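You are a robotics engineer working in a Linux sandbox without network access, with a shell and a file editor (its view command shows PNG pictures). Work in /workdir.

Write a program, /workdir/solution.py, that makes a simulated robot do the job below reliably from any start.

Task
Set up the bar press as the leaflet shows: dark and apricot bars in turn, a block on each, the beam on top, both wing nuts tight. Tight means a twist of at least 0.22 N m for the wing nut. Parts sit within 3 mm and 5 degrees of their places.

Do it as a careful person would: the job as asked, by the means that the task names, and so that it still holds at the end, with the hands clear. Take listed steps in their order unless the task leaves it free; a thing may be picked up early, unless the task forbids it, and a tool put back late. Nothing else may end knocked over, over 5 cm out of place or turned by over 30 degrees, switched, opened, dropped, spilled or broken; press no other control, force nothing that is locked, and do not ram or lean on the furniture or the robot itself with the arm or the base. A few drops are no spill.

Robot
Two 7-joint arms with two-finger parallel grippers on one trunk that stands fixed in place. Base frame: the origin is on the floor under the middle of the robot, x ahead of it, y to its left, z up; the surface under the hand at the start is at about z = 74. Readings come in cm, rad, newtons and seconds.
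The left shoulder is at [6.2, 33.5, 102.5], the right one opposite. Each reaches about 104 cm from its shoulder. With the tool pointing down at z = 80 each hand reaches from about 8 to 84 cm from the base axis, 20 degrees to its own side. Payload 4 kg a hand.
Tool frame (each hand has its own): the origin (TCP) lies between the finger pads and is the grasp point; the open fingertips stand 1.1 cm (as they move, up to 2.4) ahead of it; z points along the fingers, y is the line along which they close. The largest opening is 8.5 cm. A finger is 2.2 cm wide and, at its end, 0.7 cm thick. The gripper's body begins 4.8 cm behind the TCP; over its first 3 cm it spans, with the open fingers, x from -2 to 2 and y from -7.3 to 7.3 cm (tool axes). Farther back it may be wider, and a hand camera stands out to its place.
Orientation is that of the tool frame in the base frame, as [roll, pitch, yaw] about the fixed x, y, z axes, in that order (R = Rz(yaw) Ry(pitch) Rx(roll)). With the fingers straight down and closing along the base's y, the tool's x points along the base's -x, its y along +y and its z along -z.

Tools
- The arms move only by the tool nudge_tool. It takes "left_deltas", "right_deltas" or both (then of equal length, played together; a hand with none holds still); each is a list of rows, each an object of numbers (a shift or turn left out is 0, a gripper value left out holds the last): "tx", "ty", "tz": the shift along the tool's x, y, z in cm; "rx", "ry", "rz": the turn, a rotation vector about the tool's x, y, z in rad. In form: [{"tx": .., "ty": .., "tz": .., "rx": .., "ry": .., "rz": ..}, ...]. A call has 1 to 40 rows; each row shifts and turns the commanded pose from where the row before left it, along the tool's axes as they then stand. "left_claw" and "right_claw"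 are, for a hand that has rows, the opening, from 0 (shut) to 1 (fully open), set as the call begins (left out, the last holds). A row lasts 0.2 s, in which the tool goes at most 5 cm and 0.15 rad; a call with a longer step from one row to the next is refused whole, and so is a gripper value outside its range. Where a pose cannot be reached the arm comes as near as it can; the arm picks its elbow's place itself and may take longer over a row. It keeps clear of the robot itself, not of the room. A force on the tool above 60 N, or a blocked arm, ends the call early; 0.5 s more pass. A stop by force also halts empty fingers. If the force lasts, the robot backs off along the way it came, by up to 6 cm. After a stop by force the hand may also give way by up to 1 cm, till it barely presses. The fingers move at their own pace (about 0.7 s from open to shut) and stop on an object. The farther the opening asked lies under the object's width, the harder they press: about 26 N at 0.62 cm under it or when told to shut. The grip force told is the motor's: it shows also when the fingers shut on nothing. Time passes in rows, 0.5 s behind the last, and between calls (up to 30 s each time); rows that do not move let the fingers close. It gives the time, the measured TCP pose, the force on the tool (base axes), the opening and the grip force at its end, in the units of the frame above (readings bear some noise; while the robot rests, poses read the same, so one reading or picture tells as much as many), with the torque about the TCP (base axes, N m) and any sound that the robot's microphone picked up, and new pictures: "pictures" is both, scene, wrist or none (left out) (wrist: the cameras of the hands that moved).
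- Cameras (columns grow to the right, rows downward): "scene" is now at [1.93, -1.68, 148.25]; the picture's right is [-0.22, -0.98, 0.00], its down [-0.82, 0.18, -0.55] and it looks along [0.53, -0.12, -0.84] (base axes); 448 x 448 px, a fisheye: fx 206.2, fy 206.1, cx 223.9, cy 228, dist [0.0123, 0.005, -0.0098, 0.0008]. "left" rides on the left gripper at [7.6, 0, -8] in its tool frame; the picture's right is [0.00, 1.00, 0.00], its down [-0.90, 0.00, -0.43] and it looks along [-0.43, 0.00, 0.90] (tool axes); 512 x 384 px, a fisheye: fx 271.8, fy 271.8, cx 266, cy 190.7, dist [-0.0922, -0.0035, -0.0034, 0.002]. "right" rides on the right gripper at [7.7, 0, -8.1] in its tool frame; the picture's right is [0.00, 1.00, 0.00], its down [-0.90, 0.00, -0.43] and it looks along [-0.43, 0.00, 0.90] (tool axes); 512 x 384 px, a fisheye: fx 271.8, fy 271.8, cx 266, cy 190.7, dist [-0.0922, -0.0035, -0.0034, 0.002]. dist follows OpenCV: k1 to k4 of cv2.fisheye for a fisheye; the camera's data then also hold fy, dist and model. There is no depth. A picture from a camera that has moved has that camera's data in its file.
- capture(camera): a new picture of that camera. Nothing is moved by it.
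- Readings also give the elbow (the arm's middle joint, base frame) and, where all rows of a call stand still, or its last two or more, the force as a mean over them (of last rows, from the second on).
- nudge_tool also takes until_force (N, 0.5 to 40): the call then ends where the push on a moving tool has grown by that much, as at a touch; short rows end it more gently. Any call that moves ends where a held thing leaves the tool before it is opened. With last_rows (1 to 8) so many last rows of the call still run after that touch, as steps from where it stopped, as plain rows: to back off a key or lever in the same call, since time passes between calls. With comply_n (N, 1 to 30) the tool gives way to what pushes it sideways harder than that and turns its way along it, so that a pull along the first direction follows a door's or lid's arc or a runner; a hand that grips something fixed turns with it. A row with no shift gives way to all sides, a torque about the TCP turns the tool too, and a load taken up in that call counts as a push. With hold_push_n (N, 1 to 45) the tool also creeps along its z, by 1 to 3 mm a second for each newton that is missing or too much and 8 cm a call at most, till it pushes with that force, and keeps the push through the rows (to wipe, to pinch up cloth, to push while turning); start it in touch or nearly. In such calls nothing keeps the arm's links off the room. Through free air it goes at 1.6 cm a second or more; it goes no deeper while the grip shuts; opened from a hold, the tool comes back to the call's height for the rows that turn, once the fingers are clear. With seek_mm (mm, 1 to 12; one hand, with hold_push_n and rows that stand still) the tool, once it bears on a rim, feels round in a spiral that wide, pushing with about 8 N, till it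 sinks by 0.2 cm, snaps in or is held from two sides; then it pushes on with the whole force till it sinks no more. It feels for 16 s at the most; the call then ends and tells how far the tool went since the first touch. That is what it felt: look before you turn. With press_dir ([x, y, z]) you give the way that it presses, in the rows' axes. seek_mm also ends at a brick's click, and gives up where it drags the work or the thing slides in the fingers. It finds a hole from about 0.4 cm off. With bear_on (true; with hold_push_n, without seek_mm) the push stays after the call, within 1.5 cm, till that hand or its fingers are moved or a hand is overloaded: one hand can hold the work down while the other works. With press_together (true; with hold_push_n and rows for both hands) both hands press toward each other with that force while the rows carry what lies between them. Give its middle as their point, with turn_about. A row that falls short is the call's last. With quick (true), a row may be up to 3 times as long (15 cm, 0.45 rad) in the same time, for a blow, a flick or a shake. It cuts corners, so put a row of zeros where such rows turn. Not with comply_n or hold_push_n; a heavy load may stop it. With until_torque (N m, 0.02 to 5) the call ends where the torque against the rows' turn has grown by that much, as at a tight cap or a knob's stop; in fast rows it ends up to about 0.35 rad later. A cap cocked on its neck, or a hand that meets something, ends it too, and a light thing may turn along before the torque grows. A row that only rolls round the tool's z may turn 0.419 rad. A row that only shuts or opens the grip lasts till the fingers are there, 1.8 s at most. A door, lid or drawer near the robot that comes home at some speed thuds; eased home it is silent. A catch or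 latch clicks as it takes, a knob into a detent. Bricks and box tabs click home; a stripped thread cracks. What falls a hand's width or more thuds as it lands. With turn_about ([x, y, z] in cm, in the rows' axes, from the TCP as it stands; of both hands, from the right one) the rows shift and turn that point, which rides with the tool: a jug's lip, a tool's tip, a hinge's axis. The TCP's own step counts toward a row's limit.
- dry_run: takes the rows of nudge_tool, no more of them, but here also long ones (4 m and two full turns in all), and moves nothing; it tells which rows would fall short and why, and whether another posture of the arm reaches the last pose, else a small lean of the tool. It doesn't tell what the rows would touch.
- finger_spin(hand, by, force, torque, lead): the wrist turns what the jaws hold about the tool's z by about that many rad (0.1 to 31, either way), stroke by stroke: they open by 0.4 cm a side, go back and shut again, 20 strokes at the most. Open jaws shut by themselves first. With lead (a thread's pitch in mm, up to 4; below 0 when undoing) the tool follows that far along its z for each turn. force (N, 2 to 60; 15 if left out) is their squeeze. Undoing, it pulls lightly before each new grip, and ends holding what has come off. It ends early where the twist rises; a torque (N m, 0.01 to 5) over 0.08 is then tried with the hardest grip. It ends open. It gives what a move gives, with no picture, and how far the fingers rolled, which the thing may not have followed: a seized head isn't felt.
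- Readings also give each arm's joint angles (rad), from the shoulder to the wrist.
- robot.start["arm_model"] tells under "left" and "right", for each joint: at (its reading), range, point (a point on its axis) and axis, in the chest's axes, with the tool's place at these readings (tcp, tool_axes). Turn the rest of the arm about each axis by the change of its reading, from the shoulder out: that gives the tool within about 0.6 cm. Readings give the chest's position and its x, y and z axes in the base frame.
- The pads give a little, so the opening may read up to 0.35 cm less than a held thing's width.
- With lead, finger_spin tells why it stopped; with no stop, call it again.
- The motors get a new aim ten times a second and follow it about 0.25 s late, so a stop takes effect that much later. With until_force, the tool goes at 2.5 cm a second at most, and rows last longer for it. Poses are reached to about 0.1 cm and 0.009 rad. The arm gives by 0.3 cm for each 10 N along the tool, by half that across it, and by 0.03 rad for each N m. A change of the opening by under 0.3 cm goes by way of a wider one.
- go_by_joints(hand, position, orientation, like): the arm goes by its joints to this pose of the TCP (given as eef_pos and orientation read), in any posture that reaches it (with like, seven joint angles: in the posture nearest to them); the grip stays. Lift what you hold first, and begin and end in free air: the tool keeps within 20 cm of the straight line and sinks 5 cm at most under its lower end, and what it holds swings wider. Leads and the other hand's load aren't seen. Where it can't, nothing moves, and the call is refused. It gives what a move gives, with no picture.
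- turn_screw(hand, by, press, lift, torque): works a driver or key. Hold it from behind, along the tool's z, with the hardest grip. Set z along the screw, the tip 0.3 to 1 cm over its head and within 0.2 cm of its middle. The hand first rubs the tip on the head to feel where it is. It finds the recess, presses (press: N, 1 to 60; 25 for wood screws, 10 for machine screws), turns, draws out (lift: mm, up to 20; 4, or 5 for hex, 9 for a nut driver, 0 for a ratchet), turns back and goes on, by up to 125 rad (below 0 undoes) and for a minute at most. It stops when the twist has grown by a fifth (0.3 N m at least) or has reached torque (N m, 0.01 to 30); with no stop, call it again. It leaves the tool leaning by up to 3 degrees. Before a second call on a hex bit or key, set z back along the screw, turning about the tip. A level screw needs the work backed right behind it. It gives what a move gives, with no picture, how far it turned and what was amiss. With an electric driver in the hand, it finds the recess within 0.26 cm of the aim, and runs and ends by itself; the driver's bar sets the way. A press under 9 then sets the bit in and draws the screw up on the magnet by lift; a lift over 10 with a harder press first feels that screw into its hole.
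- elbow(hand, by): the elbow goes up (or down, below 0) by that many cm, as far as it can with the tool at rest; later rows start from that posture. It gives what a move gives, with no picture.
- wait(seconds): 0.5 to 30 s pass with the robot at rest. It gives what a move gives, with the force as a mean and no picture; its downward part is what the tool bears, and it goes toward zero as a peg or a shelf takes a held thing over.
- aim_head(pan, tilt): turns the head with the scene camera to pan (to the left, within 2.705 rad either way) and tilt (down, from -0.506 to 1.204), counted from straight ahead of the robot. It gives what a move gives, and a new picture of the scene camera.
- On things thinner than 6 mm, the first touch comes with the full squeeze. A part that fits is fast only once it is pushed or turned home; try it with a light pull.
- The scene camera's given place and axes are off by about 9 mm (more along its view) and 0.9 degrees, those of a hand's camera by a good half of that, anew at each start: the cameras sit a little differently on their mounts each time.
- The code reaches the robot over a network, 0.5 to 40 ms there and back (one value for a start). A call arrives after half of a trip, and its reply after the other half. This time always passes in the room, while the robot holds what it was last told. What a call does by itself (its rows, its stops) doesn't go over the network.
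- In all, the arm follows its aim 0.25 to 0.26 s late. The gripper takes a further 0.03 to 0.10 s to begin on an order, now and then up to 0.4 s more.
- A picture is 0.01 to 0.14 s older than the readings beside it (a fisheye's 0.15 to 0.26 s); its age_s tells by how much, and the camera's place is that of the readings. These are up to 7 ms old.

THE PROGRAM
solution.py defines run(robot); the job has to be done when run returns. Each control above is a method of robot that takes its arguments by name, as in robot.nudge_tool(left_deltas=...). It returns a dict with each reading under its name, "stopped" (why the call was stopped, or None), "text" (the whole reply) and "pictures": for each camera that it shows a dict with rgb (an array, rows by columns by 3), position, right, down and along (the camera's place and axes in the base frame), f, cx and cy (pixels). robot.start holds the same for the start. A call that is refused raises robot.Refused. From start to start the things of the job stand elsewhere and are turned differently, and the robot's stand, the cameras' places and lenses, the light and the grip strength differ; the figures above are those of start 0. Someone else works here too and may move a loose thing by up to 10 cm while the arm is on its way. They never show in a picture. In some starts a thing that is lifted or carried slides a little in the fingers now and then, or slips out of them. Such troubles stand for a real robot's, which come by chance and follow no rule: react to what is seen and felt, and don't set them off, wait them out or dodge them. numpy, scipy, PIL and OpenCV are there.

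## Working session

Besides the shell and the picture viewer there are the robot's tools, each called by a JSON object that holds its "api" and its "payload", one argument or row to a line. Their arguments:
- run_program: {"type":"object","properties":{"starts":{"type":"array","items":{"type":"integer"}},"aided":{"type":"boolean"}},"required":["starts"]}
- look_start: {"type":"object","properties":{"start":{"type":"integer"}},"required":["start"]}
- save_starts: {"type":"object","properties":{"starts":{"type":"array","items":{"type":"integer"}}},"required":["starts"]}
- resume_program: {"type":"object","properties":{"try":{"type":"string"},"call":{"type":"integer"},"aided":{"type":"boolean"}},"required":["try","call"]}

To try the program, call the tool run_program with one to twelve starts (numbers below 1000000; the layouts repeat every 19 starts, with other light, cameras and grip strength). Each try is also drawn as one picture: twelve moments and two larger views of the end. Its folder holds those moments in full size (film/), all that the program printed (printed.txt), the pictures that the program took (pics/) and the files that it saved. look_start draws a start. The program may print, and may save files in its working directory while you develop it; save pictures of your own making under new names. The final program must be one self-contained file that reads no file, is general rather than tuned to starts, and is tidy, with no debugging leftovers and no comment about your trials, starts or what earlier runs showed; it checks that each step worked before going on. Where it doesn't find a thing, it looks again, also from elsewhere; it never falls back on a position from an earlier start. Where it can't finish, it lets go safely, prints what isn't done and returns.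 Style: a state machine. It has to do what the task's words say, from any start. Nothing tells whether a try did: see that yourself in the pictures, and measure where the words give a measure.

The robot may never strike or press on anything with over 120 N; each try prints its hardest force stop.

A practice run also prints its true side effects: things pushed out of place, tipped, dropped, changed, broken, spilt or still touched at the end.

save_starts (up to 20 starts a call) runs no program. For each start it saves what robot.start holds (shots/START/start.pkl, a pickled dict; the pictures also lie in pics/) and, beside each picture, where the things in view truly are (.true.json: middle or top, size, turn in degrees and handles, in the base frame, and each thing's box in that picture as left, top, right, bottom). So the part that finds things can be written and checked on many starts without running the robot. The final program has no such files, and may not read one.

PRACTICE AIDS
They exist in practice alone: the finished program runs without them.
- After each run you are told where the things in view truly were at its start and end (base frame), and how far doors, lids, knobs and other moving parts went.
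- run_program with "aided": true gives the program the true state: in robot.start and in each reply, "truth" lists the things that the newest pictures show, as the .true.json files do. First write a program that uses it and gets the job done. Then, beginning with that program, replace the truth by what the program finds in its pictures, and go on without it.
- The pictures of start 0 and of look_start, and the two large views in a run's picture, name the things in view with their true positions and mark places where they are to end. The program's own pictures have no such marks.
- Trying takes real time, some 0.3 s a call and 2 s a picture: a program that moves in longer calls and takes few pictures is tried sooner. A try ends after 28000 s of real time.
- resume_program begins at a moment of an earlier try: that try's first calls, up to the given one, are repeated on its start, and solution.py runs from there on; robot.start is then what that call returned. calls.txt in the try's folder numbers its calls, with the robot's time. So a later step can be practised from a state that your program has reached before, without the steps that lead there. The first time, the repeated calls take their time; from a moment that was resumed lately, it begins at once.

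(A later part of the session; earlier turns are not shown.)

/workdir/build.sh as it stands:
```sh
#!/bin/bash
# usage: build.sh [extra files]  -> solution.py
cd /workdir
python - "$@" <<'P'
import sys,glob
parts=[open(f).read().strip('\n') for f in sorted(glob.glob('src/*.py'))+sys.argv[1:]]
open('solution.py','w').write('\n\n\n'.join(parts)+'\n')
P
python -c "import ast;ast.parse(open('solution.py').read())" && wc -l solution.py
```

```bash
cd /workdir; cat src/g_cell.py; cat devrun.py ex6.py
```

```text
# ---------------------------------------------------------------- moving about the table

PARKS = {"left": tool_pose((32, 48, 104), 0.5), "right": tool_pose((32, -48, 104), -0.5)}
FREE_AIR_Z = 87.5


class Cell:
    """The arms among the known things. One hand works while the other is parked."""

    def __init__(self, robot):
        self.arms = Arms(robot)
        self.things = [TABLE, SHOULDER_BAR]
        self.loads = {}
        self.busy = set(HANDS)

    def named(self, *names):
        return [thing for thing in self.things if thing.name in names]

    def is_free(self, hand, pose, margin=1.0):
        return (self.arms.kinematics[hand].spare(pose) > 0
                and clearance(hand_shape(), pose, self.things) > margin)

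    def raised(self, hand, pose, floor):
        """The pose lifted until the hand and its load are above the floor."""
        lift = floor - lowest(hand_shape(1.0), pose)
        if hand in self.loads:
            lift = max(lift, floor - lowest(self.loads[hand].shape, pose @ self.loads[hand].pose))
        return self.arms.kinematics[hand].within_reach(shift(z=lift) @ pose) if lift > 0.7 else pose

    def route(self, hand, goal):
        """Up, across and down; higher across if the leaflet is in the way."""
        start = self.arms.pose(hand)
        for floor in FREE_AIR_Z + np.array([0, 7, 14]):
            up, over = self.raised(hand, start, floor), self.raised(hand, goal, floor)
            across = self.arms.leg(hand, up, over, 4.5)
            if all(clearance(hand_shape(), pose, self.named("leaflet")) > 1 for pose in across[::2]):
                break
        return [pose for pose, end in ((up, start), (over, goal)) if pose is not end] + [goal]

    def park(self, hand):
        if hand in self.busy:
            self.go(hand, self.route(hand, PARKS[hand]))
            self.busy.remove(hand)

    def go(self, hand, route, **options):
        stopped = self.arms.move({hand: route}, **options)
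        if stopped:
            raise Setback(f"the {hand} arm was stopped on its way: {stopped}")

    def travel(self, hand, goal, opening=None):
        """Takes the hand to a pose in free air, with the other hand out of the way."""
        self.park(other_hand(hand))
        self.busy.add(hand)
        self.go(hand, self.route(hand, goal), **claw(hand, opening))
        if abs(self.arms.joints(hand)[2]) > 0.7:
            log("elbow", self.arms.joints(hand))
            self.arms.call("elbow", hand=hand, by=20)
            log("elbow", self.arms.joints(hand))
        if gap(self.arms.pose(hand), goal)[0] > 1.5:
            raise Setback(f"the {hand} arm did not get where it should")

    def look_from(self, hand, pose):
        self.travel(hand, pose, None if hand in self.loads else FULL_OPENING)
        return self.arms.look(hand)[0]

    def vantage(self, hand, target, distance, yaws, slants, sideways=0.0):
        """The first free pose that shows the target; yaws count from the way the shoulder faces it."""
        x, y, _ = target - self.arms.kinematics[hand].shoulder
        for yaw, slant, farther in itertools.product(yaws, slants, (0, 5)):
            pose = view_pose(target, distance + farther, np.arctan2(y, x) + yaw, slant) @ shift(y=sideways)
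            if self.is_free(hand, pose):
                return pose
        return None

    def look_round(self, target, distance, hands=HANDS):
        """Views of a spot from the left, the front and the right."""
        hands = sorted(hands, key=lambda hand: np.linalg.norm(target - self.arms.kinematics[hand].shoulder))
        views = []
        for yaw, slant in ((1.9, 0.5), (0, 0.15), (-1.9, 0.45)):
            for hand in hands:
                pose = self.vantage(hand, target, distance, yaw * np.array([1, 0.7, 0.4]), slant + np.array([0, 0.2, 0.4]))
                if pose is not None:
                    views.append(self.look_from(hand, pose))
                    break
        return views

    def strain(self, hand, pose):
        """How awkward a pose is for the arm; infinite if it is out of reach."""
        spare, lean = self.arms.kinematics[hand].spare(pose), np.arccos(min(1, -pose[2, 2]))
        return lean + lean ** 2 + 2 * max(0, 0.4 - spare) if spare > 0 else np.inf

    def plan(self, thing, goals, choices, rise=3.0, drop=0.0):
        """The easiest transfer of the thing to one of the goals in which the hand touches nothing else, or None.

        The hand has to reach `rise` above the goal, and may let go up to `drop` above it.
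        """
        options, goals = [], np.array(goals)
        for grip in choices:
            tool, ends = thing.pose @ grip.pose, goals @ grip.pose
            if tool[2, 2] > -0.4 or lowest(grip.hand(0.45), tool) < TABLE_Z - 0.1:
                continue
            heights = (ends[:, 2, :3] @ grip.hand(0.25).corners.T).min(1) + ends[:, 2, 3]
            usable = np.flatnonzero((ends[:, 2, 2] < -0.4) & (heights > MAT_Z + 0.1))
            for hand in HANDS:
                if len(usable) and (cost := grip.cost + self.strain(hand, tool)) < np.inf:
                    options += [Transfer(thing, hand, grip, goals[k], cost + self.strain(hand, shift(z=rise) @ ends[k]))
                                for k in usable]
        others, room = [other for other in self.things if other is not thing], {}
        for option in sorted((option for option in options if option.cost < np.inf), key=lambda option: option.cost):
            grip = option.grip
            if grip not in room:
                room[grip] = clearance(grip.hand(0.45), shift(z=0.1) @ thing.pose @ grip.pose, self.things)
            for height in np.arange(drop * 0.8, drop + 0.01, 0.1) if room[grip] > 0.1 else ():
                goal = shift(z=height) @ option.goal
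                if clearance(grip.hand(0.25), goal @ grip.pose, others) > 0.1:
                    return replace(option, goal=goal)
        return None

    def free_poses(self, part):
        """Upright poses for the part on clear spots of the mat; roomy ones that both hands reach come first."""
        others = [thing for thing in self.things if thing.name not in ("table", "mat") and thing is not part]
        spots = apply(self.named("mat")[0].pose, level_grid(((-37.5, 37.5), (-13.5, 13.5)), 3, 0).reshape(-1, 3))
        room = np.min([thing.distance(spots, plumb=True) for thing in others], axis=0).clip(max=9)
        reaches = [np.linalg.norm((spots - arm.shoulder)[:, :2], axis=1) for arm in self.arms.kinematics.values()]
        awkward = sum(np.maximum(np.abs(reach - 48) - 12, 0) for reach in reaches)
        for index in np.argsort(0.3 * awkward - room)[:60]:
            for yaw in np.arange(0, np.pi, np.pi / 6):
                pose = shift(*spots[index]) @ turn(z=yaw)
                if clearance(part.shape, pose, others) > 2:
                    yield pose

    def feel(self, hand, travel, force, step=0.4):
        """Moves the hand by a vector, `step` cm a row, till it meets that force. Tells whether it did."""
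        return self.arms.nudge({hand: self.arms.steps(hand, travel, step)}, until_force=force) is not None

import pickle, os, time, traceback
np.set_printoptions(precision=2, suppress=True, linewidth=200)
LOG = open('log.txt', 'w')
JOB = []
def log(*a):
    print(f"[{JOB[0].arms.reading['clock']:.0f}s #{JOB[0].arms.robot.calls}]", *[round(float(x), 3) if isinstance(x, (float, np.floating)) else x for x in a], file=LOG, flush=True)
class Counted:
    def __init__(self, robot): self.r, self.calls, self.start, self.Refused, self.shots = robot, 0, robot.start, robot.Refused, []
    def __getattr__(self, name):
        def call(**k):
            self.calls += 1
            reply = getattr(self.r, name)(**k)
            if name == 'capture':
                A = JOB[0].arms; h = k['camera']
                pickle.dump((reply['pictures'][h], h, A.pose(h), A.opening(h)), open(f'view{self.calls:04d}.pkl', 'wb'))
            return reply
        return call
SHAPES = dict(BASE=BASE, WALL=WALL, PLATE=PLATE, BAR=BAR, BLOCK=BLOCK, BEAM=BEAM, NUT=NUT, MAT=MAT, TRAY=TRAY, LEAFLET=LEAFLET, RACK=RACK, TABLE=TABLE.shape, SB=SHOULDER_BAR.shape)
def dump(job):
    nm = {id(v): k for k, v in SHAPES.items()}
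    idx = lambda t: next((i for i, x in enumerate(job.things) if x is t), None)
    pickle.dump(job.arms.mounts, open('mounts.pkl', 'wb'))
    pickle.dump(dict(things=[(t.name, nm[id(t.shape)], t.pose) for t in job.things], mounts=dict(job.arms.mounts), parts=[idx(p.part) for p in job.places],
                     area=job.area, busy=job.busy, start={k: v for k, v in job.arms.reading.items() if k != 'pictures'}, calls=job.arms.robot.calls),
                open(f'state{job.arms.robot.calls:04d}.pkl', 'wb'))
def restore(robot, path):
    d = pickle.load(open(path, 'rb'))
    c = Counted(robot); c.start = {**d['start'], **robot.start, 'pictures': pickle.load(open('/workdir/shots/0/start.pkl', 'rb'))['pictures']}; c.calls = d['calls']
    job = Job(c); JOB.append(job)
    job.things = [Thing(n, SHAPES[s], p) for n, s, p in d['things']]
    job.arms.mounts.update(d['mounts']); job.area = d['area']; job.busy = d['busy']; job.base, = job.named('base')
    for p, i in zip(job.places, d['parts']): p.part = None if i is None else job.things[i]
    return job
def begin(robot):
    if robot.start['clock'] > 1:
        job = restore(robot, open('/workdir/resume.txt').read().strip()); return job, job.choose
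    job = Job(Counted(robot)); JOB.append(job); return job, job.survey
def run(robot):
    job, state = begin(robot)
    while state:
        if state == job.choose:
            dump(job)
            if sum(p.part is not None for p in job.places) >= int(open('/workdir/upto.txt').read()): break
        try:
            state = job.step(state)
        except Exception:
            log(traceback.format_exc()); print(traceback.format_exc()[-300:]); break
    log("END", sum(p.part is not None for p in job.places)); print("placed", sum(p.part is not None for p in job.places))
```

```bash
cd /workdir; cat src/h_job.py
```

```text
# ---------------------------------------------------------------- the job

SURVEY = {"left": [(36, 36), (64, 36), (64, 10), (36, 10)], "right": [(36, -16), (64, -16), (64, -44), (36, -44)]}
STOCK = {"wall": 2, "plate": 5, "beam": 1, "apricot bar": 2, "block": 4, "dark bar": 2, "nut": 2}
THREAD_PITCH = 0.125
TIGHT_TWIST = 0.34
MOST_SETBACKS = 8


class Job(Cell):
    """Each state is a method that gives the next one."""

    def __init__(self, robot):
        super().__init__(robot)
        self.views, self.base, self.places = [], None, places()
        self.place = self.part = self.transfer = None
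        self.setbacks = 0

    def step(self, state):
        try:
            return state()
        except Setback as setback:
            log("SETBACK", state.__name__, setback)
            print(f"Setback: {setback}.")
            self.setbacks += 1
            return self.recover if self.setbacks <= MOST_SETBACKS else None

    # ------------------------------------------------------------ looking about

    def sweep(self, back=0.0):
        for hand in HANDS:
            self.go(hand, [self.raised(hand, self.arms.pose(hand), FREE_AIR_Z + 7)])
        views = []
        for spots in zip(*SURVEY.values()):
            poses = {hand: view_pose(np.array([x - back, y, MAT_Z]), 36, 0, 0.09 + back / 30)
                     for hand, (x, y) in zip(HANDS, spots)}
            if views:
                self.arms.move({hand: [pose] for hand, pose in poses.items()}, **claw("left", FULL_OPENING), **claw("right", FULL_OPENING))
            else:
                for hand, pose in poses.items():
                    self.arms.take_posture(hand, pose)
            views += self.arms.look(*HANDS)
        self.busy = set(HANDS)
        return views

    def survey(self):
        self.views = self.sweep(4 * (self.setbacks % 3))
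        found = find("base", self.views, WORK_AREA, self.things, 1)
        if not found:
            raise Setback("the base is not to be seen")
        self.base, = found
        self.things.append(self.base)
        self.base.pose = shift(*self.base.pose[:2, 3], MAT_Z + BASE_HEIGHT) @ turn(z=heading(self.base.pose) % np.pi)
        views = best_views(self.views, self.base, [], 12)
        fit(self.base, views, (20, 14, 10, 6), FIXED_HEIGHT, colour=golden, calibrate=HANDS)
        fit(self.base, views, (4, 3, 2), FIXED_HEIGHT, calibrate=HANDS)
        self.things += find("leaflet", self.views, np.round(self.base.pose[:2, 3])[:, None] + ((6, 40), (-42, 42)), self.things, 1)
        return self.calibrate

    def calibrate(self):
        for hand in reversed(HANDS):
            self.views += self.look_round(self.base.pose[:3, 3], 27, [hand])
        views = best_views(self.views, self.base, [], 12)
        fit(self.base, views, (20, 14, 10, 6), colour=golden, calibrate=HANDS)
        fit(self.base, views, (4, 3), calibrate=HANDS)
        self.base.pose[2, 3] = MAT_Z + BASE_HEIGHT
        match = fit(self.base, views, (4, 3, 2, 2), ALL_FREE * (1, 1, 0, 1, 1, 1), calibrate=HANDS, axes=self.base.pose)
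        log("calibrated", match, self.base.pose[:3, 3], heading(self.base.pose))
        return self.take_stock

    def take_stock(self):
        for name in ("mat", "tray"):
            self.things += find(name, self.views, WORK_AREA, self.things, 1)
        self.area = np.round(self.named("mat")[0].pose[:2, 3])[:, None] + ((-20, 42), (-64, 48))
        for name, count in STOCK.items():
            found = find(name, self.views, self.area, self.things, count)
            self.things += found
            if name == "plate":
                self.things += [Thing("rack", RACK, t.pose @ shift(z=t.shape.high[2])) for t in self.named("wall", "plate")]
            log(name, [thing.middle.round(1).tolist() for thing in found])
        return self.choose

    def search(self):
        """Looks for a missing part round the spot where it was last, and then all over the table."""
        name, found = self.place.name, []
        if self.part:
            self.views = self.look_round(self.part.middle, 28)
            found = find(name, self.views, around(self.part.middle, 18), self.things, 1)
        if not found:
            self.views = self.sweep(4 * ((1 + self.setbacks) % 3))
            found = find(name, self.views, self.area, self.things, STOCK[name] - len(self.named(name)))
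        log("search", name, [(thing.middle, thing.pose[2, 2]) for thing in found])
        self.part = None
        if not found:
            raise Setback(f"no {name} is to be seen")
        self.things += found
        return self.choose

    # ------------------------------------------------------------ fetching a part

    def loose(self, name):
        return [thing for thing in self.named(name) if all(place.part is not thing for place in self.places)]

    def plan_fitting(self, part):
        seat = self.base.pose @ self.place.seat
        goals = same_poses(part.shape, seat)
        if part.shape is NUT:  # a far stud is reached with the hand leaning a little
            leans = [turn(*lean * unit(np.cross(seat[:3, 3] - arm.shoulder, (0, 0, 1))))
                     for arm in self.arms.kinematics.values() for lean in (0, 0.04, 0.07, 0.1)]
            goals = [shift(*seat[:3, 3]) @ lean @ turn(z=yaw) for lean in leans for yaw in np.arange(0, 2 * np.pi, np.pi / 3)]
        return self.plan(part, goals, FITTING_GRIPS[part.shape], self.place.entry + 1, self.place.drop)

    def plan_setting_down(self, part):
        """A transfer to a clear spot from which the part can be fitted: upright, nearly so, or else as it lies."""
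        self.things.remove(part)
        handy = (pose for pose in itertools.islice(self.free_poses(part), 90) if self.plan_fitting(replace(part, pose=pose)))
        spots = list(itertools.islice(handy, 12))
        self.things.append(part)
        lying = turn(z=-heading(part.pose)) @ shift(*-part.pose[:3, 3]) @ part.pose
        for attitudes in ([np.eye(4)], [turn(x=0.45), turn(x=-0.45)], [lying]):
            goals = [goal for attitude in attitudes for spot in spots for flip in (np.eye(4), HALF_TURN)
                     for goal in same_poses(part.shape, spot @ flip @ on_level(part.shape, attitude))]
            transfer = self.plan(part, goals, FITTING_GRIPS[part.shape] + OTHER_GRIPS[part.shape])
            if transfer:
                return transfer
        return None

    def choose(self):
        place = next((place for place in self.places if place.part is None), None)
        if place is None:
            return self.finish
        if place is not self.place:
            self.place, self.part, self.setbacks = place, None, 0
        parts = self.loose(place.name)
        if self.part in parts:
            parts = [self.part]
        if not parts:
            return self.search
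        plans = [plan for plan in map(self.plan_fitting, parts) if plan]
        self.transfer = min(plans, key=lambda plan: plan.cost, default=None)
        self.part = self.transfer.thing if plans else parts[0]
        return self.inspect

    def inspect(self):
        """Looks at the part from both sides, since it may have been moved, and plans how to take it."""
        target = self.part.middle
        hand = min(HANDS, key=lambda hand: np.linalg.norm(target - self.arms.kinematics[hand].shoulder))
        yaw = 0.0
        if self.transfer:
            hand, tool = self.transfer.hand, self.part.pose @ self.transfer.grip.pose
            yaw = wrap(heading(tool) - self.arms.kinematics[hand].bearing(tool))
        poses = ((each, self.vantage(each, target, 17 + 1.3 * self.part.shape.high[0], yaw * np.array([1, 0.5, 0]), (0.26, 0.55, 0.8), side))
                 for each in (hand, other_hand(hand)) for side in (-8, 8, 0))
        self.views = [self.look_from(*pair) for pair in itertools.islice((pair for pair in poses if pair[1] is not None), 2)]
        self.things.remove(self.part)
        DEBUG.clear()
        guesses = [replace(self.part)] + find(self.part.name, self.views, around(target, self.part.shape.high[0] + 5), self.things, 1)
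        matches = [refine(guess, self.views, self.things, FIXED_HEIGHT) for guess in guesses]
        log("inspect", self.part.name, hand, np.array(matches), [(d[2], d[3].max()) for d in DEBUG[:2]])
        if max(matches) < max(0.4, KINDS[self.part.name].least_match):
            return self.search
        self.part = guesses[np.argmax(np.array(matches) + 0.03 * np.arange(len(matches)))]
        self.things.append(self.part)
        if self.part.shape is WALL:
            turn_slots_right(self.part, self.views)
            refine(self.part, self.views, self.things, FIXED_HEIGHT)
        log("  moved by", self.part.middle - target, "tilt", np.degrees(np.arccos(self.part.pose[2, 2].clip(-1, 1))))
        self.transfer = self.plan_fitting(self.part)
        self.fitting = self.transfer is not None
        self.transfer = self.transfer or self.plan_setting_down(self.part)
        if not self.transfer:
            raise Setback(f"there is no way to take the {self.part.name}")
        return self.pick

    def pick(self):
        hand, grip, part = self.transfer.hand, self.transfer.grip, self.part
        self.travel(hand, part.pose @ grip.pose @ shift(z=-3.5), grip.opening(0.45 if part.shape is PLATE else 0.7))
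        view, = self.arms.look(hand)
        seen, others = replace(part), neighbours(part, self.things, 12)
        match = fit(seen, [view], (8, 4, 2), FIXED_HEIGHT, others)
        log("  hover", hand, self.fitting, self.transfer.cost, grip.width, match, seen.middle - part.middle, np.degrees(np.arccos(-view.tool[2, 2])))
        if match < 0.3 or np.linalg.norm(seen.middle - part.middle) > 0.4:
            raise Setback(f"the {part.name} has been moved")
        fit(part, self.views + [view], (4, 2, 2), FIXED_HEIGHT, others)
        tool = part.pose @ grip.pose
        if part.shape is NUT or grip.width > 7:
            self.arms.settle(hand, tool @ shift(z=-2.2), np.zeros(3))
        else:
            self.arms.move({hand: [tool @ shift(z=-2.2)]}, speed=0.5, until_force=6)
        self.feel(hand, ((tool - self.arms.pose(hand))[:3, 3] @ tool[:3, 2]) * tool[:3, 2], 6)
        log("  at grip", (inverse(tool) @ self.arms.pose(hand))[:3, 3], self.arms.force(hand))
        if gap(tool, self.arms.pose(hand))[0] > 0.5:
            raise Setback(f"the fingers met something above the {part.name}")
        self.arms.set_opening(hand, 0)
        log("  closed", (inverse(tool) @ self.arms.pose(hand))[:3, 3], self.arms.force(hand), self.arms.opening(hand), self.arms.reading[f"{hand}_gripper_force"])
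        if not self.has_grip():
            raise Setback(f"the {part.name} is not between the fingers")
        slip = inverse(self.arms.pose(hand)) @ tool
        self.things.remove(part)
        self.loads[hand] = Thing(part.name, part.shape, shift(slip[0, 3], 0, slip[2, 3]) @ inverse(grip.pose))
        if self.feel(hand, (0, 0, 3.5), 12, 0.5):
            log("  lift stopped", self.arms.reading["stopped"])
        return self.align if self.fitting else self.set_down

    def has_grip(self):
        width = self.transfer.grip.width
        return -min(0.45, 0.6 * width) < self.arms.opening(self.transfer.hand) - width < 0.25

    def check_load(self):
        if not self.has_grip():
            raise Setback(f"the {self.part.name} has slipped out of the fingers")

    def carry(self, goal, last):
        """Takes the load to a pose, with care over the last cm of the way down."""
        hand = self.transfer.hand
        self.check_load()
        self.travel(hand, shift(z=last) @ goal)
        self.check_load()
        touched = self.feel(hand, (0, 0, -last), 4, 0.5)
        self.check_load()
        return not touched

    def let_go(self, pose):
        """Opens the fingers and draws them back; the part is then known to be at the pose."""
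        hand = self.transfer.hand
        self.arms.set_opening(hand, self.transfer.grip.opening(0.3 if self.fitting else 0.7))
        self.part = replace(self.loads.pop(hand), pose=pose)
        self.things.append(self.part)
        self.go(hand, [self.arms.pose(hand) @ shift(z=-3)], speed=1.5)

    def set_down(self):
        hand, goal = self.transfer.hand, self.transfer.goal
        self.carry(shift(z=-0.3) @ goal @ inverse(self.loads[hand].pose), 3)
        log("  set down", (self.held(hand).pose - goal)[:3, 3], goal[:3, 3], goal[2, 2])
        self.let_go(goal)
        return self.choose

    # ------------------------------------------------------------ fitting a part

    def held(self, hand):
        return replace(self.loads[hand], pose=self.arms.pose(hand) @ self.loads[hand].pose)

    def seat(self):
        """The place in the base's frame. Plates, bars and blocks go by the walls, which have some play."""
        if self.place.name in ("wall", "beam", "nut"):
            return self.place.seat
        walls = [(inverse(self.base.pose) @ place.part.pose - place.seat)[:3, 3] for place in self.places[:2]]
        x, y, _ = np.mean(walls, axis=0)
        return shift(x, y) @ self.place.seat @ turn(z=(walls[1][0] - walls[0][0]) / (2 * GROOVE_Y))

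    def tool_at(self, height, offset=np.eye(4)):
        """The tool's pose with its load that far above the seat, and offset in the base's axes."""
        load, seat = self.loads[self.transfer.hand], self.seat()
        middle = shift(*seat[:3, 3])
        seats = same_poses(load.shape, self.base.pose @ shift(z=height) @ middle @ offset @ inverse(middle) @ seat)
        if load.shape is NUT:
            seats = [shift(*(seats[0] - self.transfer.goal)[:3, 3]) @ self.transfer.goal]
        return min(seats, key=lambda seat: gap(seat, self.transfer.goal)[1]) @ inverse(load.pose)

    def height(self):
        """How far the load is above its seat."""
        return self.arms.pose(self.transfer.hand)[2, 3] - self.tool_at(0)[2, 3]

    def move_base(self, pose):
        for place in self.places:
            if place.part:
                place.part.pose = pose @ inverse(self.base.pose) @ place.part.pose
        self.base.pose = pose

    def measure(self):
        """Fits the load, the base and its walls to a picture taken just above the place."""
        hand = self.transfer.hand
        view, = self.arms.look(hand)
        self.check_load()
        held, base = self.held(hand), replace(self.base)
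        before = held.pose
        match = fit(held, [view], (6, 3, 2), np.array([0.01, 0.03, 0.01, 0, 0.001, 0.004]), axes=view.tool)
        self.loads[hand].pose = inverse(view.tool) @ held.pose
        log("  load", match, (inverse(view.tool) @ held.pose @ inverse(before) @ view.tool)[:3, 3] * 10, rotation_vector(inverse(view.tool) @ held.pose @ inverse(before) @ view.tool) * 1000)
        parts = [place.part for place in self.places if place.part]
        match = fit(base, [view], (6, 3, 2), FIXED_HEIGHT * 0.03, parts + [held])
        step = inverse(self.base.pose) @ base.pose
        log("  base", match, step[:3, 3] * 10, heading(step) * 1000)
        if match < 0.45:
            raise Setback("the base is not where it was")
        self.move_base(base.pose)
        for place in self.places[:2]:
            if place.part:
                place.part.pose = self.base.pose @ place.seat
                match = fit(place.part, [view], (4, 2, 2), FIXED_HEIGHT * 0.05, [p for p in parts if p is not place.part] + [held, self.base])
                step = inverse(self.base.pose @ place.seat) @ place.part.pose
                log("  wall", match, step[:3, 3] * 10, heading(step) * 1000)

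    def align(self):
        if not self.carry(self.tool_at(self.place.entry + self.place.dip + 0.7, self.place.slant), 2):
            raise Setback(f"the {self.part.name} met the press too early")
        return self.start_nut if self.place.name == "nut" else self.insert

    def state(self, tag):
        hand = self.transfer.hand
        seat, axes = self.tool_at(0), self.base.pose[:3, :3]
        step = self.arms.pose(hand) @ inverse(seat)
        held = self.held(hand).pose; want = seat @ self.loads[hand].pose
        log("  " + tag, (held[:3, 3] - want[:3, 3]) @ axes * 10, (rotation_vector(step) @ axes * 1000).round(), self.arms.force(hand) @ axes, self.arms.torque(hand) @ axes, bool(self.arms.reading["stopped"]), self.arms.opening(hand))

    def insert(self):
        hand, place = self.transfer.hand, self.place
        for count, (x, y) in enumerate(place.probes):
            if count % 3 == 0:
                self.measure()
            aim = self.tool_at(place.entry + 0.3 + place.dip, shift(x, y) @ place.slant)
            tip = apply(inverse(self.tool_at(0)) @ self.base.pose, self.seat()[:3, 3] + (8.8 * (place.dip > 0), 0, 0))
            free = self.arms.settle(hand, aim, tip)
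            self.state(f"settled {x, y}")
            if free:
                self.feel(hand, (0, 0, -0.8), 2.5, 0.15)
            self.state("entered")
            self.check_load()
            if self.height() < place.entry + place.dip - 0.3:
                break
            if self.height() > place.entry + place.dip + 0.25:
                raise Setback(f"the {place.name} met the press too early")
            self.arms.nudge({hand: self.arms.steps(hand, (0, 0, 0.5), 0.5)})
        else:
            raise Setback(f"the {place.name} does not go in")
        if place.name == "wall":
            self.feel(hand, 0.7 * self.base.pose[:3, 0], 2.5, 0.1)
            self.state("slid")
            foot = apply(inverse(self.tool_at(0)) @ self.base.pose, self.seat()[:3, 3])
            level = shift(*apply(self.arms.pose(hand), foot) - apply(self.tool_at(0), foot) - 0.03 * self.base.pose[:3, 0] - (0, 0, 0.35)) @ self.tool_at(0)
            self.arms.move({hand: [level]}, speed=0.3, until_force=4)
            self.state("level")
        release = self.transfer.goal[2, 3] - (self.base.pose @ place.seat)[2, 3] if place.drop else -0.3
        self.feel(hand, (0, 0, release - self.height()), 5, 0.2)
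        self.state("seated")
        if place.name == "wall":
            self.feel(hand, 0.25 * (self.base.pose @ place.seat)[:3, 1], 2.0, 0.1)
            self.state("outward")
        self.let_go(self.base.pose @ self.seat())
        return self.press_home

    def press_home(self):
        """Presses on the part with shut fingers, and so feels whether it is at the right height."""
        hand, part = self.transfer.hand, self.part
        self.arms.set_opening(hand, 0)
        tips = np.array([(x, 0, fingertip_reach(0)) for x in (-1.1, 1.1)])
        top = apply(part.pose, (0, 0, part.shape.high[2]))[2]

        def standing():
            return apply(self.arms.pose(hand), tips)[:, 2].min() - top

        touched = self.feel(hand, (0, 0, -standing() - 0.5), 5, 0.3)
        height = standing()
        log("  pressed", touched, height)
        self.go(hand, [shift(z=3) @ self.arms.pose(hand)], speed=1.5)
        if not touched or abs(height) > 0.25:
            raise Setback(f"the {part.name} is not seated")
        self.place.part = part
        return self.choose

    # ------------------------------------------------------------ the nuts

    def start_nut(self):
        hand, arms = self.transfer.hand, self.arms
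        arms.roll(hand, -2.5 - arms.rolled(hand))
        self.transfer.goal = self.held(hand).pose
        self.measure()
        arms.settle(hand, self.tool_at(self.place.entry + 0.4), self.loads[hand].pose[:3, 3])
        self.state("settled")
        touched = self.feel(hand, (0, 0, -0.9), 2.5, 0.15)
        self.state("touched")
        self.check_load()
        if not touched or self.height() > self.place.entry + 0.25:
            raise Setback("the nut does not sit on the stud")
        arms.roll(hand, 4.1, 0.25, hold_push_n=3)
        self.transfer.goal = self.held(hand).pose
        self.state("turned")
        if not self.feel(hand, (0, 0, 0.4), 3, 0.1):
            raise Setback("the nut's thread has not caught")
        self.state("pulled")
        return self.tighten

    def tighten(self):
        """Half a turn a stroke, following the thread, until the twist stays up."""
        hand, arms = self.transfer.hand, self.arms
        height, turned = self.height(), np.pi
        self.part = self.held(hand)
        del self.loads[hand]
        for _ in range(30):
            sink = np.clip(height, 0, THREAD_PITCH * turned / (2 * np.pi))
            height -= sink
            arms.set_opening(hand, 5.4)
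            back = np.pi if arms.rolled(hand) > 0 else 0
            arms.nudge({hand: [{"tz": sink, "rz": 0.0}] + [{"rz": -back / 8}] * 8})
            arms.set_opening(hand, 0)
            if not self.has_grip():
                raise Setback("the nut is not between the fingers")
            before = arms.pose(hand)
            stopped = arms.roll(hand, np.pi, 0.4 if height > 0.25 else 0.12, until_torque=0.25)
            turned = abs(rotation_vector(inverse(before) @ arms.pose(hand))[2])
            log("  stroke", height, turned, bool(stopped), arms.opening(hand), arms.force(hand), arms.torque(hand), arms.joints(hand))
            for _ in range(10 if stopped or self.twist() > 0.12 else 0):
                arms.nudge({hand: [{"rz": 0.05}] + [{}] * 3})
                log("    twist", self.twist(), arms.opening(hand), arms.force(hand))
                if self.twist() > TIGHT_TWIST:
                    arms.set_opening(hand, 5.4)
                    arms.look(hand)
                    self.go(hand, [arms.pose(hand) @ shift(z=-4)], speed=1.5)
                    self.place.part = replace(self.part, pose=self.base.pose @ self.place.seat)
                    self.things.append(self.place.part)
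                    return self.choose
        raise Setback("the nut does not get tight")

    def twist(self):
        """The torque with which the nut resists."""
        hand = self.transfer.hand
        return -self.arms.torque(hand) @ self.arms.pose(hand)[:3, 2]

    # ------------------------------------------------------------ setbacks and the end

    def recover(self):
        """Backs away, and goes on from what the hand still holds."""
        if not self.transfer:
            return self.choose if self.base else self.survey
        hand = self.transfer.hand
        if hand in self.loads and not self.has_grip():
            self.part = self.held(hand)
            del self.loads[hand]
            log("lost at", self.part.middle, self.arms.reading["stopped"])
            self.go(hand, [shift(z=3) @ self.arms.pose(hand)], speed=1.5)
            return self.search
        if hand not in self.loads and self.arms.opening(hand) > 0.1:
            self.arms.set_opening(hand, self.arms.opening(hand) + 0.6)
        self.go(hand, [shift(z=3) @ self.arms.pose(hand)], speed=1.5)
        return self.examine if hand in self.loads else self.choose

    def examine(self):
        """Sees anew, with the free hand, where the base stands and how the load sits in the fingers."""
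        hand, other = self.transfer.hand, other_hand(self.transfer.hand)
        side = 1 if hand == "left" else -1
        self.travel(hand, tool_pose((40, 5 * side, 100), 0))
        views, held = self.arms.look(hand), self.held(hand)
        for yaw in (1.2, 1.8):
            self.go(other, [view_pose(held.middle, 26, side * yaw, 1.0)], **claw(other, FULL_OPENING))
            views += self.arms.look(other)
        self.go(other, [PARKS[other]])
        self.check_load()
        tool, fingers, best = self.arms.pose(hand), [self.arms.body(hand)], (0, held)
        for x, z, pitch in itertools.product((0, -0.6, 0.6), (0, 0.6), (0, -0.15, 0.15)):
            guess = replace(held, pose=tool @ shift(x, 0, z) @ turn(y=pitch) @ self.loads[hand].pose)
            match = fit(guess, views, (9, 6, 4, 2, 2), np.array([1, 0.03, 1, 0.005, 0.2, 0.01]), fingers, axes=tool)
            best = max(best, (match, guess), key=lambda pair: pair[0])
        step = inverse(tool) @ best[1].pose @ inverse(self.loads[hand].pose)
        log("examined", best[0], step[:3, 3], rotation_vector(step))
        self.loads[hand].pose = inverse(tool) @ best[1].pose
        views = self.look_round(self.base.pose[:3, 3], 27, [other])
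        parts = [place.part for place in self.places if place.part]
        base = replace(self.base)
        match = refine(base, views, parts, FIXED_HEIGHT)
        log("  base", match, (base.pose - self.base.pose)[:3, 3])
        if match < 0.6:
            base, = find("base", views, around(self.base.middle, 26), self.named("mat"), 1) or [base]
        self.move_base(min(same_poses(BASE, base.pose), key=lambda pose: gap(pose, self.base.pose)[1]))
        return self.align if self.fitting else self.set_down

    def finish(self):
        for hand in HANDS:
            self.park(hand)
```

```bash
cd /workdir; cat dev.py t6.py
```

```text
import pickle,glob,json,time
for f in sorted(glob.glob('/workdir/src/*.py')): exec(compile(open(f).read(),f,'exec'))
from PIL import Image
np.set_printoptions(precision=2,suppress=True,linewidth=160)
def load(path):
    L=pickle.load(open(path,'rb')); m={v[1]:inverse(v[2])@camera_pose(v[0]) for v in L[::-1]}
    return [View(*v,m) for v in L],m
def truth(s):
    seen={}
    for c in ('scene','left','right'):
        for t in json.load(open(f'/workdir/shots/{s%19}/pics/000_{c}.true.json'))['things']: seen[(t['name'],tuple(t['centre']))]=t
    return list(seen.values())
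def u8(a): return np.clip(a,0,255).astype(np.uint8)
def save(ims,out='/workdir/v/a.png',cols=3):
    ims=[u8(i if i.ndim==3 else np.dstack([i]*3)) for i in ims]
    h=max(i.shape[0] for i in ims);w=max(i.shape[1] for i in ims);rows=-(-len(ims)//cols)
    S=np.zeros((rows*h,cols*w,3),np.uint8)
    for k,i in enumerate(ims): S[k//cols*h:k//cols*h+i.shape[0],k%cols*w:k%cols*w+i.shape[1]]=i
    Image.fromarray(S).save(out)
def overlay(v,things,s=2,at=None,half=(60,80)):
    im=u8(cv2.resize(v.rgb,None,fx=s,fy=s,interpolation=cv2.INTER_CUBIC)).copy()
    for t in things:
        P=apply(t.pose,t.shape.points); P=P[v.sees(P,things)]
        for u in v.project(P): cv2.circle(im,tuple(int(a) for a in np.round((u*s+(s-1)/2)*4)),3,(0,255,0),-1,cv2.LINE_AA,2)
    if at is not None:
        u=np.clip(v.project(np.array(at,float)),0,511);u=(u*s).astype(int);b=200*s;im=cv2.copyMakeBorder(im,b,b,b,b,0)
        im=im[u[1]+b-half[0]*s:u[1]+b+half[0]*s,u[0]+b-half[1]*s:u[0]+b+half[1]*s]
    return im
def data(s):
    V,m=load(sorted(glob.glob(f'/workdir/runs/00[89]_start{s}/views.pkl'))[-1])
    import os
    if os.path.exists(f'/workdir/v/mounts{s}.pkl'): m.update(pickle.load(open(f'/workdir/v/mounts{s}.pkl','rb'))[0])
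    return V
LAY=[s for s in range(19) if s!=1]
def things_of(s):
    sh={k:v.shape for k,v in KINDS.items()}; sh['rack']=RACK; sh['table']=TABLE.shape; sh['shoulder bar']=SHOULDER_BAR.shape
    return [Thing(n,sh[n],p) for n,p in pickle.load(open(f'/workdir/v/things{s}.pkl','rb'))]
def run_views(d):
    m=pickle.load(open(f'{d}/mounts.pkl','rb')) if glob.glob(f'{d}/mounts.pkl') else {h:np.eye(4) for h in HANDS}
    return {int(f[-8:-4]):View(*pickle.load(open(f,'rb')),m) for f in sorted(glob.glob(f'{d}/view*.pkl'))}
def facing(v,c,half=3.2,res=55,normal=None,up=(0,0,1)):
    """picture rectified on a plane through c; red ticks every cm"""
    n=unit(v.camera[:3,3]-c) if normal is None else unit(np.array(normal,float)); r=unit(np.cross(up,n)); u=np.cross(n,r)
    t=np.arange(-half,half,1/res); G=c+t[None,:,None]*r-t[:,None,None]*u
    px=v.project(G).astype(np.float32); im=u8(cv2.remap(v.rgb,px[...,0],px[...,1],cv2.INTER_CUBIC)).copy()
    for k in np.arange(-int(half),int(half)+.1,.5):
        i=int(round((k+half)*res)); L=4+6*(k%1==0)+8*(k==0)
        if 0<=i<len(t): im[:L,i]=im[i,:L]=im[-L:,i]=im[i,-L:]=(255,0,0)
    return im
SHAPES = dict(BASE=BASE, WALL=WALL, PLATE=PLATE, BAR=BAR, BLOCK=BLOCK, BEAM=BEAM, NUT=NUT, MAT=MAT, TRAY=TRAY, LEAFLET=LEAFLET, RACK=RACK, TABLE=TABLE.shape, SB=SHOULDER_BAR.shape)
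def state_things(d,n=None):
    f=sorted(glob.glob(f'{d}/state*.pkl')); f=f[-1] if n is None else f'{d}/state{n:04d}.pkl'
    return [Thing(a,SHAPES[s],p) for a,s,p in pickle.load(open(f,'rb'))['things']]
def job_of(d,n=None):
    f=sorted(glob.glob(f'{d}/state*.pkl')); f=f[-1] if n is None else f'{d}/state{n:04d}.pkl'
    D=pickle.load(open(f,'rb'))
    class R: start={**D['start'],'pictures':pickle.load(open('/workdir/shots/0/start.pkl','rb'))['pictures']}
    job=Job(R); job.arms.mounts.update(D['mounts']); job.things=[Thing(a,SHAPES[s],p) for a,s,p in D['things']]; job.base,=job.named('base'); job.area=D['area']
    for p,i in zip(job.places,D['parts']): p.part=None if i is None else job.things[i]
    return job
def log(*a): print(*a)
exec(open('/workdir/dev.py').read())
import sys
def log(*a): pass
def job_for(s):
    class R: start=pickle.load(open(f'shots/{s}/start.pkl','rb'))
    job=Job(R); job.things=things_of(s); job.base,=job.named('base'); return job
deg=lambda c:round(np.degrees(np.arccos(np.clip(c,-1,1))))
if __name__=='__main__':
  for s in map(int,sys.argv[1:]):
    job=job_for(s); out=[]; t0=time.time()
    for place in job.places:
        job.place=place; parts=job.loose(place.name)
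        plans=[p for p in map(job.plan_fitting,parts) if p]
        if plans:
            p=min(plans,key=lambda p:p.cost); part=p.thing
            if p.cost>0.8: out.append(f'{place.name[0]}:{p.hand[0]}{p.cost:.1f}')
        elif parts:
            part=parts[0]; t1=time.time(); p=job.plan_setting_down(part)
            out.append(f'[{place.name} {part.middle[:2].round()} {deg(part.pose[2,2])} {time.time()-t1:.0f}s -> '+(f'{p.hand} w{p.grip.width} {p.goal[:2,3].round()} tilt{deg(abs(p.goal[2,2]))} leans {deg(-(part.pose@p.grip.pose)[2,2])},{deg(-(p.goal@p.grip.pose)[2,2])} c{p.cost:.1f}]' if p else 'NONE]'))
        else: out.append('missing'); part=Thing(place.name,KINDS[place.name].shape,np.eye(4)); job.things.append(part)
        part.pose=job.base.pose@place.seat; place.part=part
    print(s,round(time.time()-t0),' '.join(out),flush=True)
```

```bash
cd /workdir; echo 18 > upto.txt; ./build.sh devrun.py ex6.py
```

```text
1628 solution.py
```

{"api": "run_program", "payload": {
  "starts": [2,5,11,13,15,17],
  "aided": true
}}

```text
start 2: the program ran to its end; ended at 1184 s after 692 calls; force stops 0; side effects: none; picture: runs/028_start2/film.png
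truly, at the start (base frame, cm): press base middle [56.8, 11.0, 80.7], turned -90.0 degrees; side wall middle [61.4, 36.0, 78.1], turned -90.0 degrees; side wall middle [66.2, 36.0, 78.1], turned -90.0 degrees; cross plate middle [41.0, 33.5, 77.6], turned -90.0 degrees; cross plate middle [44.4, 33.5, 77.6], turned -90.0 degrees; cross plate middle [47.8, 33.5, 77.6], turned -90.0 degrees; cross plate middle [51.2, 33.5, 77.6], turned -90.0 degrees; cross plate middle [54.6, 33.5, 77.6], turned -90.0 degrees; dark bar middle [75.1, -16.5, 75.0], turned -82.0 degrees; press block middle [50.8, -7.5, 77.2], turned -90.0 degrees; apricot bar middle [63.3, -19.3, 76.8], turned -90.0 degrees; press block middle [40.7, -4.3, 77.2], turned 70.0 degrees; dark bar middle [73.0, 8.2, 75.0], turned 10.0 degrees; press block middle [35.4, -16.5, 77.2], turned 171.0 degrees; apricot bar middle [51.5, -33.2, 75.9], turned -161.0 degrees; press block middle [40.3, -27.4, 77.2], turned -54.0 degrees
truly, at the end (base frame, cm): press base middle [56.7, 11.1, 80.7], turned -91.0 degrees; side wall middle [61.3, 11.1, 79.0], turned -90.0 degrees; side wall middle [52.2, 11.2, 79.0], turned 90.0 degrees; cross plate middle [56.7, 4.0, 79.6], turned -1.0 degrees; cross plate middle [56.8, 18.3, 79.6], turned 0.0 degrees; cross plate middle [56.8, 7.6, 79.6], turned -1.0 degrees; cross plate middle [56.8, 11.1, 79.6], turned 0.0 degrees; cross plate middle [56.8, 14.7, 79.6], turned -1.0 degrees; press block middle [56.8, 12.9, 81.6], turned 89.0 degrees; press block middle [56.7, 9.4, 81.6], turned 89.0 degrees; press block middle [56.8, 16.5, 81.6], turned -91.0 degrees; press block middle [56.6, 5.9, 81.6], turned -91.0 degrees; press beam middle [56.7, 11.1, 84.2], turned -91.0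 degrees; wing nut middle [56.7, 0.3, 86.2], turned 145.0 degrees; wing nut middle [56.8, 21.9, 86.2], turned -73.0 degrees; grey cutting board middle [52.3, 11.0, 74.7], turned -90.0 degrees
placed 18

start 5: the program ran to its end; ended at 1177 s after 703 calls; force stops 0; side effects: none; picture: runs/028_start5/film.png
truly, at the start (base frame, cm): press base middle [39.8, 3.3, 80.7], turned -91.0 degrees; side wall middle [47.8, 26.2, 78.1], turned -92.0 degrees; side wall middle [52.6, 26.1, 78.1], turned -92.0 degrees; cross plate middle [27.3, 24.3, 77.6], turned -92.0 degrees; cross plate middle [30.7, 24.2, 77.6], turned -92.0 degrees; cross plate middle [34.1, 24.1, 77.6], turned -92.0 degrees; cross plate middle [37.5, 24.0, 77.6], turned -92.0 degrees; cross plate middle [40.9, 23.9, 77.6], turned -92.0 degrees; dark bar middle [58.6, -11.8, 75.0], turned -5.0 degrees; press block middle [36.0, -17.0, 77.2], turned -92.0 degrees; apricot bar middle [48.4, -25.5, 76.8], turned 38.0 degrees; press block middle [35.5, -22.0, 77.2], turned 81.0 degrees; dark bar middle [45.8, -42.3, 75.6], turned -92.0 degrees; press block middle [31.5, -43.1, 76.6], turned -141.0 degrees; apricot bar middle [49.2, -17.7, 76.8], turned -95.0 degrees; press block middle [29.7, -32.3, 77.2], turned 85.0 degrees
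truly, at the end (base frame, cm): press base middle [39.8, 3.5, 80.7], turned -91.0 degrees; side wall middle [35.3, 3.6, 79.0], turned 89.0 degrees; side wall middle [44.3, 3.5, 79.0], turned -91.0 degrees; cross plate middle [39.7, -3.6, 79.6], turned -1.0 degrees; cross plate middle [39.9, 10.8, 79.6], turned -1.0 degrees; cross plate middle [39.8, 3.5, 79.6], turned -1.0 degrees; cross plate middle [39.7, 0.0, 79.6], turned -1.0 degrees; cross plate middle [39.9, 7.1, 79.6], turned -1.0 degrees; press block middle [39.9, 5.3, 81.6], turned -91.0 degrees; press block middle [39.9, 8.8, 81.6], turned 89.0 degrees; press block middle [39.7, -1.7, 81.6], turned -91.0 degrees; press block middle [39.7, 1.7, 81.6], turned 89.0 degrees; press beam middle [39.8, 3.5, 84.2], turned 89.0 degrees; wing nut middle [39.6, -7.2, 86.2], turned 48.0 degrees; wing nut middle [40.0, 14.3, 86.2], turned -8.0 degrees; plate holder middle [34.4, 24.1, 76.1], turned -92.0 degrees
placed 18

start 11: the program ran to its end; ended at 477 s after 228 calls; force stops 0; side effects: press wall1 is still touched; picture: runs/028_start11/film.png
truly, at the start (base frame, cm): press base middle [63.1, 0.2, 80.7], turned 89.0 degrees; side wall middle [66.5, 26.6, 78.1], turned -89.0 degrees; side wall middle [71.3, 26.6, 78.1], turned -89.0 degrees; cross plate middle [46.1, 23.9, 77.6], turned -89.0 degrees; cross plate middle [49.5, 23.9, 77.6], turned -89.0 degrees; cross plate middle [52.9, 23.9, 77.6], turned -89.0 degrees; cross plate middle [56.3, 24.0, 77.6], turned -89.0 degrees; cross plate middle [59.7, 24.0, 77.6], turned -89.0 degrees; dark bar middle [45.7, -21.9, 76.4], turned -68.0 degrees; press block middle [63.5, -43.6, 76.6], turned 39.0 degrees; apricot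 bar middle [55.9, -45.2, 75.0], turned 2.0 degrees; press block middle [42.2, -11.7, 77.2], turned -32.0 degrees; dark bar middle [75.0, -6.8, 76.4], turned -156.0 degrees; press block middle [49.2, -44.2, 75.8], turned -96.0 degrees; apricot bar middle [80.3, -23.8, 75.0], turned 68.0 degrees; press block middle [42.4, -30.8, 77.2], turned 92.0 degrees
truly, at the end (base frame, cm): press base middle [63.1, 0.2, 80.7], turned 89.0 degrees; side wall middle [60.4, 0.1, 78.3], turned 90.0 degrees; side wall middle [59.0, 1.1, 81.0], turned 89.0 degrees; cross plate middle [46.1, 23.9, 77.6], turned -89.0 degrees; cross plate middle [49.5, 23.9, 77.6], turned -89.0 degrees; cross plate middle [52.9, 23.9, 77.6], turned -89.0 degrees; cross plate middle [56.3, 24.0, 77.6], turned -89.0 degrees; cross plate middle [59.7, 24.0, 77.6], turned -89.0 degrees; dark bar middle [45.7, -21.9, 76.4], turned -68.0 degrees; press block middle [63.5, -43.6, 76.6], turned 39.0 degrees; apricot bar middle [55.9, -45.2, 75.0], turned 2.0 degrees; press block middle [42.2, -11.7, 77.2], turned -32.0 degrees; dark bar middle [75.0, -6.8, 76.4], turned -156.0 degrees; press block middle [49.2, -44.2, 75.8], turned -96.0 degrees; apricot bar middle [80.3, -23.8, 75.0], turned 68.0 degrees; press block middle [42.4, -30.8, 77.2], turned 92.0 degrees
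Setback: the wall has slipped out of the fingers.
Setback: the left arm was stopped on its way: stopped in row 1 (left hand): the held thing left the tool; the commanded pose is now the measured one.
Setback: the wall met the press too early.
Setback: the wall met the press too early.
Setback: the wall met the press too early.
Setback: the wall met the press too early.
Setback: the wall met the press too early.
Setback: the wall met the press too early.
Setback: the wall met the press too early.
placed 0

start 13: the program ran to its end; ended at 1191 s after 689 calls; force stops 0; side effects: none; picture: runs/028_start13/film.png
truly, at the start (base frame, cm): press base middle [56.8, 1.0, 80.7], turned -90.0 degrees; side wall middle [61.4, 26.0, 78.1], turned -90.0 degrees; side wall middle [66.2, 26.0, 78.1], turned -90.0 degrees; cross plate middle [41.0, 23.5, 77.6], turned -90.0 degrees; cross plate middle [44.4, 23.5, 77.6], turned -90.0 degrees; cross plate middle [47.8, 23.5, 77.6], turned -90.0 degrees; cross plate middle [51.2, 23.5, 77.6], turned -90.0 degrees; cross plate middle [54.6, 23.5, 77.6], turned -90.0 degrees; dark bar middle [74.8, -28.6, 75.0], turned 68.0 degrees; press block middle [51.8, -23.4, 77.2], turned -141.0 degrees; apricot bar middle [62.7, -26.1, 76.8], turned -113.0 degrees; press block middle [40.6, -17.4, 77.2], turned 163.0 degrees; dark bar middle [50.9, -33.5, 76.4], turned -113.0 degrees; press block middle [40.2, -32.7, 77.2], turned 77.0 degrees; apricot bar middle [67.3, -43.2, 75.9], turned -160.0 degrees; press block middle [54.1, -43.7, 75.8], turned -99.0 degrees
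truly, at the end (base frame, cm): press base middle [56.8, 1.0, 80.7], turned -90.0 degrees; side wall middle [61.3, 1.1, 79.0], turned -90.0 degrees; side wall middle [52.3, 1.0, 79.0], turned 90.0 degrees; cross plate middle [56.7, -6.1, 79.6], turned -180.0 degrees; cross plate middle [56.8, 4.6, 79.6], turned 180.0 degrees; cross plate middle [56.8, 1.0, 79.6], turned 0.0 degrees; cross plate middle [56.8, 8.2, 79.6], turned 0.0 degrees; cross plate middle [56.8, -2.5, 79.6], turned 0.0 degrees; press block middle [56.8, 6.4, 81.6], turned -90.0 degrees; apricot bar middle [56.9, 2.9, 78.8], turned -90.0 degrees; press block middle [56.7, 2.8, 81.6], turned -90.0 degrees; press block middle [56.8, -4.2, 81.6], turned 90.0 degrees; press block middle [56.8, -0.8, 81.6], turned -90.0 degrees; press beam middle [56.8, 1.0, 84.2], turned -90.0 degrees; wing nut middle [56.7, -9.8, 86.2], turned -107.0 degrees; wing nut middle [56.8, 11.8, 86.2], turned -35.0 degrees
Setback: the block has been moved.
placed 18

start 15: the program ran to its end; ended at 1182 s after 712 calls; force stops 0; side effects: none; picture: runs/028_start15/film.png
truly, at the start (base frame, cm): press base middle [46.8, -4.0, 80.7], turned -90.0 degrees; side wall middle [51.4, 21.0, 78.1], turned -90.0 degrees; side wall middle [56.2, 21.0, 78.1], turned -90.0 degrees; cross plate middle [31.0, 18.5, 77.6], turned -90.0 degrees; cross plate middle [34.4, 18.5, 77.6], turned -90.0 degrees; cross plate middle [37.8, 18.5, 77.6], turned -90.0 degrees; cross plate middle [41.2, 18.5, 77.6], turned -90.0 degrees; cross plate middle [44.6, 18.5, 77.6], turned -90.0 degrees; dark bar middle [56.9, -1.7, 76.4], turned 176.0 degrees; press block middle [42.9, -23.6, 77.2], turned 15.0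 degrees; apricot bar middle [58.1, -15.1, 76.4], turned 27.0 degrees; press block middle [27.9, -41.2, 77.2], turned -144.0 degrees; dark bar middle [42.8, -44.1, 76.4], turned 140.0 degrees; press block middle [40.8, -34.5, 77.2], turned -90.0 degrees; apricot bar middle [63.7, -33.7, 75.7], turned 75.0 degrees; press block middle [26.0, -13.3, 77.2], turned 11.0 degrees
truly, at the end (base frame, cm): press base middle [46.8, -3.9, 80.7], turned -90.0 degrees; side wall middle [42.3, -3.9, 79.0], turned 90.0 degrees; side wall middle [51.3, -3.9, 79.0], turned -90.0 degrees; cross plate middle [46.7, -0.3, 79.6], turned -180.0 degrees; cross plate middle [46.8, -7.5, 79.6], turned -180.0 degrees; cross plate middle [46.8, 3.3, 79.6], turned 0.0 degrees; cross plate middle [46.8, -4.0, 79.6], turned -180.0 degrees; cross plate middle [46.8, -11.1, 79.6], turned 0.0 degrees; dark bar middle [46.7, -5.7, 78.8], turned -89.0 degrees; press block middle [46.8, 1.4, 81.6], turned 90.0 degrees; apricot bar middle [46.7, -2.0, 78.8], turned 90.0 degrees; press block middle [46.7, -9.2, 81.6], turned -90.0 degrees; press block middle [46.8, -5.7, 81.6], turned -90.0 degrees; press block middle [46.8, -2.2, 81.6], turned 90.0 degrees; press beam middle [46.9, -3.9, 84.2], turned -90.0 degrees; wing nut middle [46.7, 6.9, 86.2], turned 88.0 degrees
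Setback: the fingers met something above the beam.
placed 18

start 17: the program ran to its end; ended at 911 s after 440 calls; force stops 0; side effects: none; picture: runs/028_start17/film.png
truly, at the start (base frame, cm): press base middle [46.8, 2.1, 80.7], turned -89.0 degrees; side wall middle [51.2, 27.1, 78.1], turned -89.0 degrees; side wall middle [56.0, 27.2, 78.1], turned -89.0 degrees; cross plate middle [30.8, 24.4, 77.6], turned -89.0 degrees; cross plate middle [34.2, 24.5, 77.6], turned -89.0 degrees; cross plate middle [37.6, 24.5, 77.6], turned -89.0 degrees; cross plate middle [41.0, 24.5, 77.6], turned -89.0 degrees; cross plate middle [44.4, 24.6, 77.6], turned -89.0 degrees; dark bar middle [38.4, -42.1, 75.8], turned -63.0 degrees; press block middle [47.5, -44.3, 75.8], turned 19.0 degrees; apricot bar middle [29.8, -17.1, 76.4], turned -158.0 degrees; press block middle [59.8, -8.0, 77.2], turned -98.0 degrees; dark bar middle [64.3, -27.6, 75.0], turned 149.0 degrees; press block middle [42.0, -16.4, 77.2], turned 156.0 degrees; apricot bar middle [51.6, -26.6, 76.8], turned -16.0 degrees; press block middle [37.7, -31.3, 77.2], turned -95.0 degrees
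truly, at the end (base frame, cm): press base middle [46.8, 2.1, 80.7], turned -89.0 degrees; side wall middle [42.3, 2.1, 79.0], turned 91.0 degrees; side wall middle [51.3, 2.2, 79.0], turned -89.0 degrees; cross plate middle [46.8, -1.5, 79.6], turned -179.0 degrees; cross plate middle [46.9, -5.0, 79.6], turned -179.0 degrees; cross plate middle [46.8, 2.1, 79.6], turned 1.0 degrees; cross plate middle [46.7, 9.3, 79.6], turned 1.0 degrees; cross plate middle [46.8, 5.7, 79.6], turned 1.0 degrees; dark bar middle [46.8, 0.4, 78.8], turned 91.0 degrees; press block middle [47.5, -44.3, 75.8], turned 19.0 degrees; apricot bar middle [46.8, -3.2, 78.8], turned -89.0 degrees; press block middle [59.8, -8.0, 77.2], turned -98.0 degrees; dark bar middle [46.8, 7.4, 78.8], turned -89.0 degrees; press block middle [42.0, -16.4, 77.2], turned 156.0 degrees; apricot bar middle [46.8, 3.8, 78.8], turned 89.0 degrees; press block middle [37.7, -31.3, 77.2], turned -95.0 degrees
Setback: the apricot bar is not seated.
Setback: there is no way to take the apricot bar.
Setback: there is no way to take the apricot bar.
Setback: there is no way to take the apricot bar.
Setback: there is no way to take the apricot bar.
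Setback: there is no way to take the apricot bar.
Setback: there is no way to take the apricot bar.
Setback: there is no way to take the apricot bar.
Setback: there is no way to take the apricot bar.
placed 10
```

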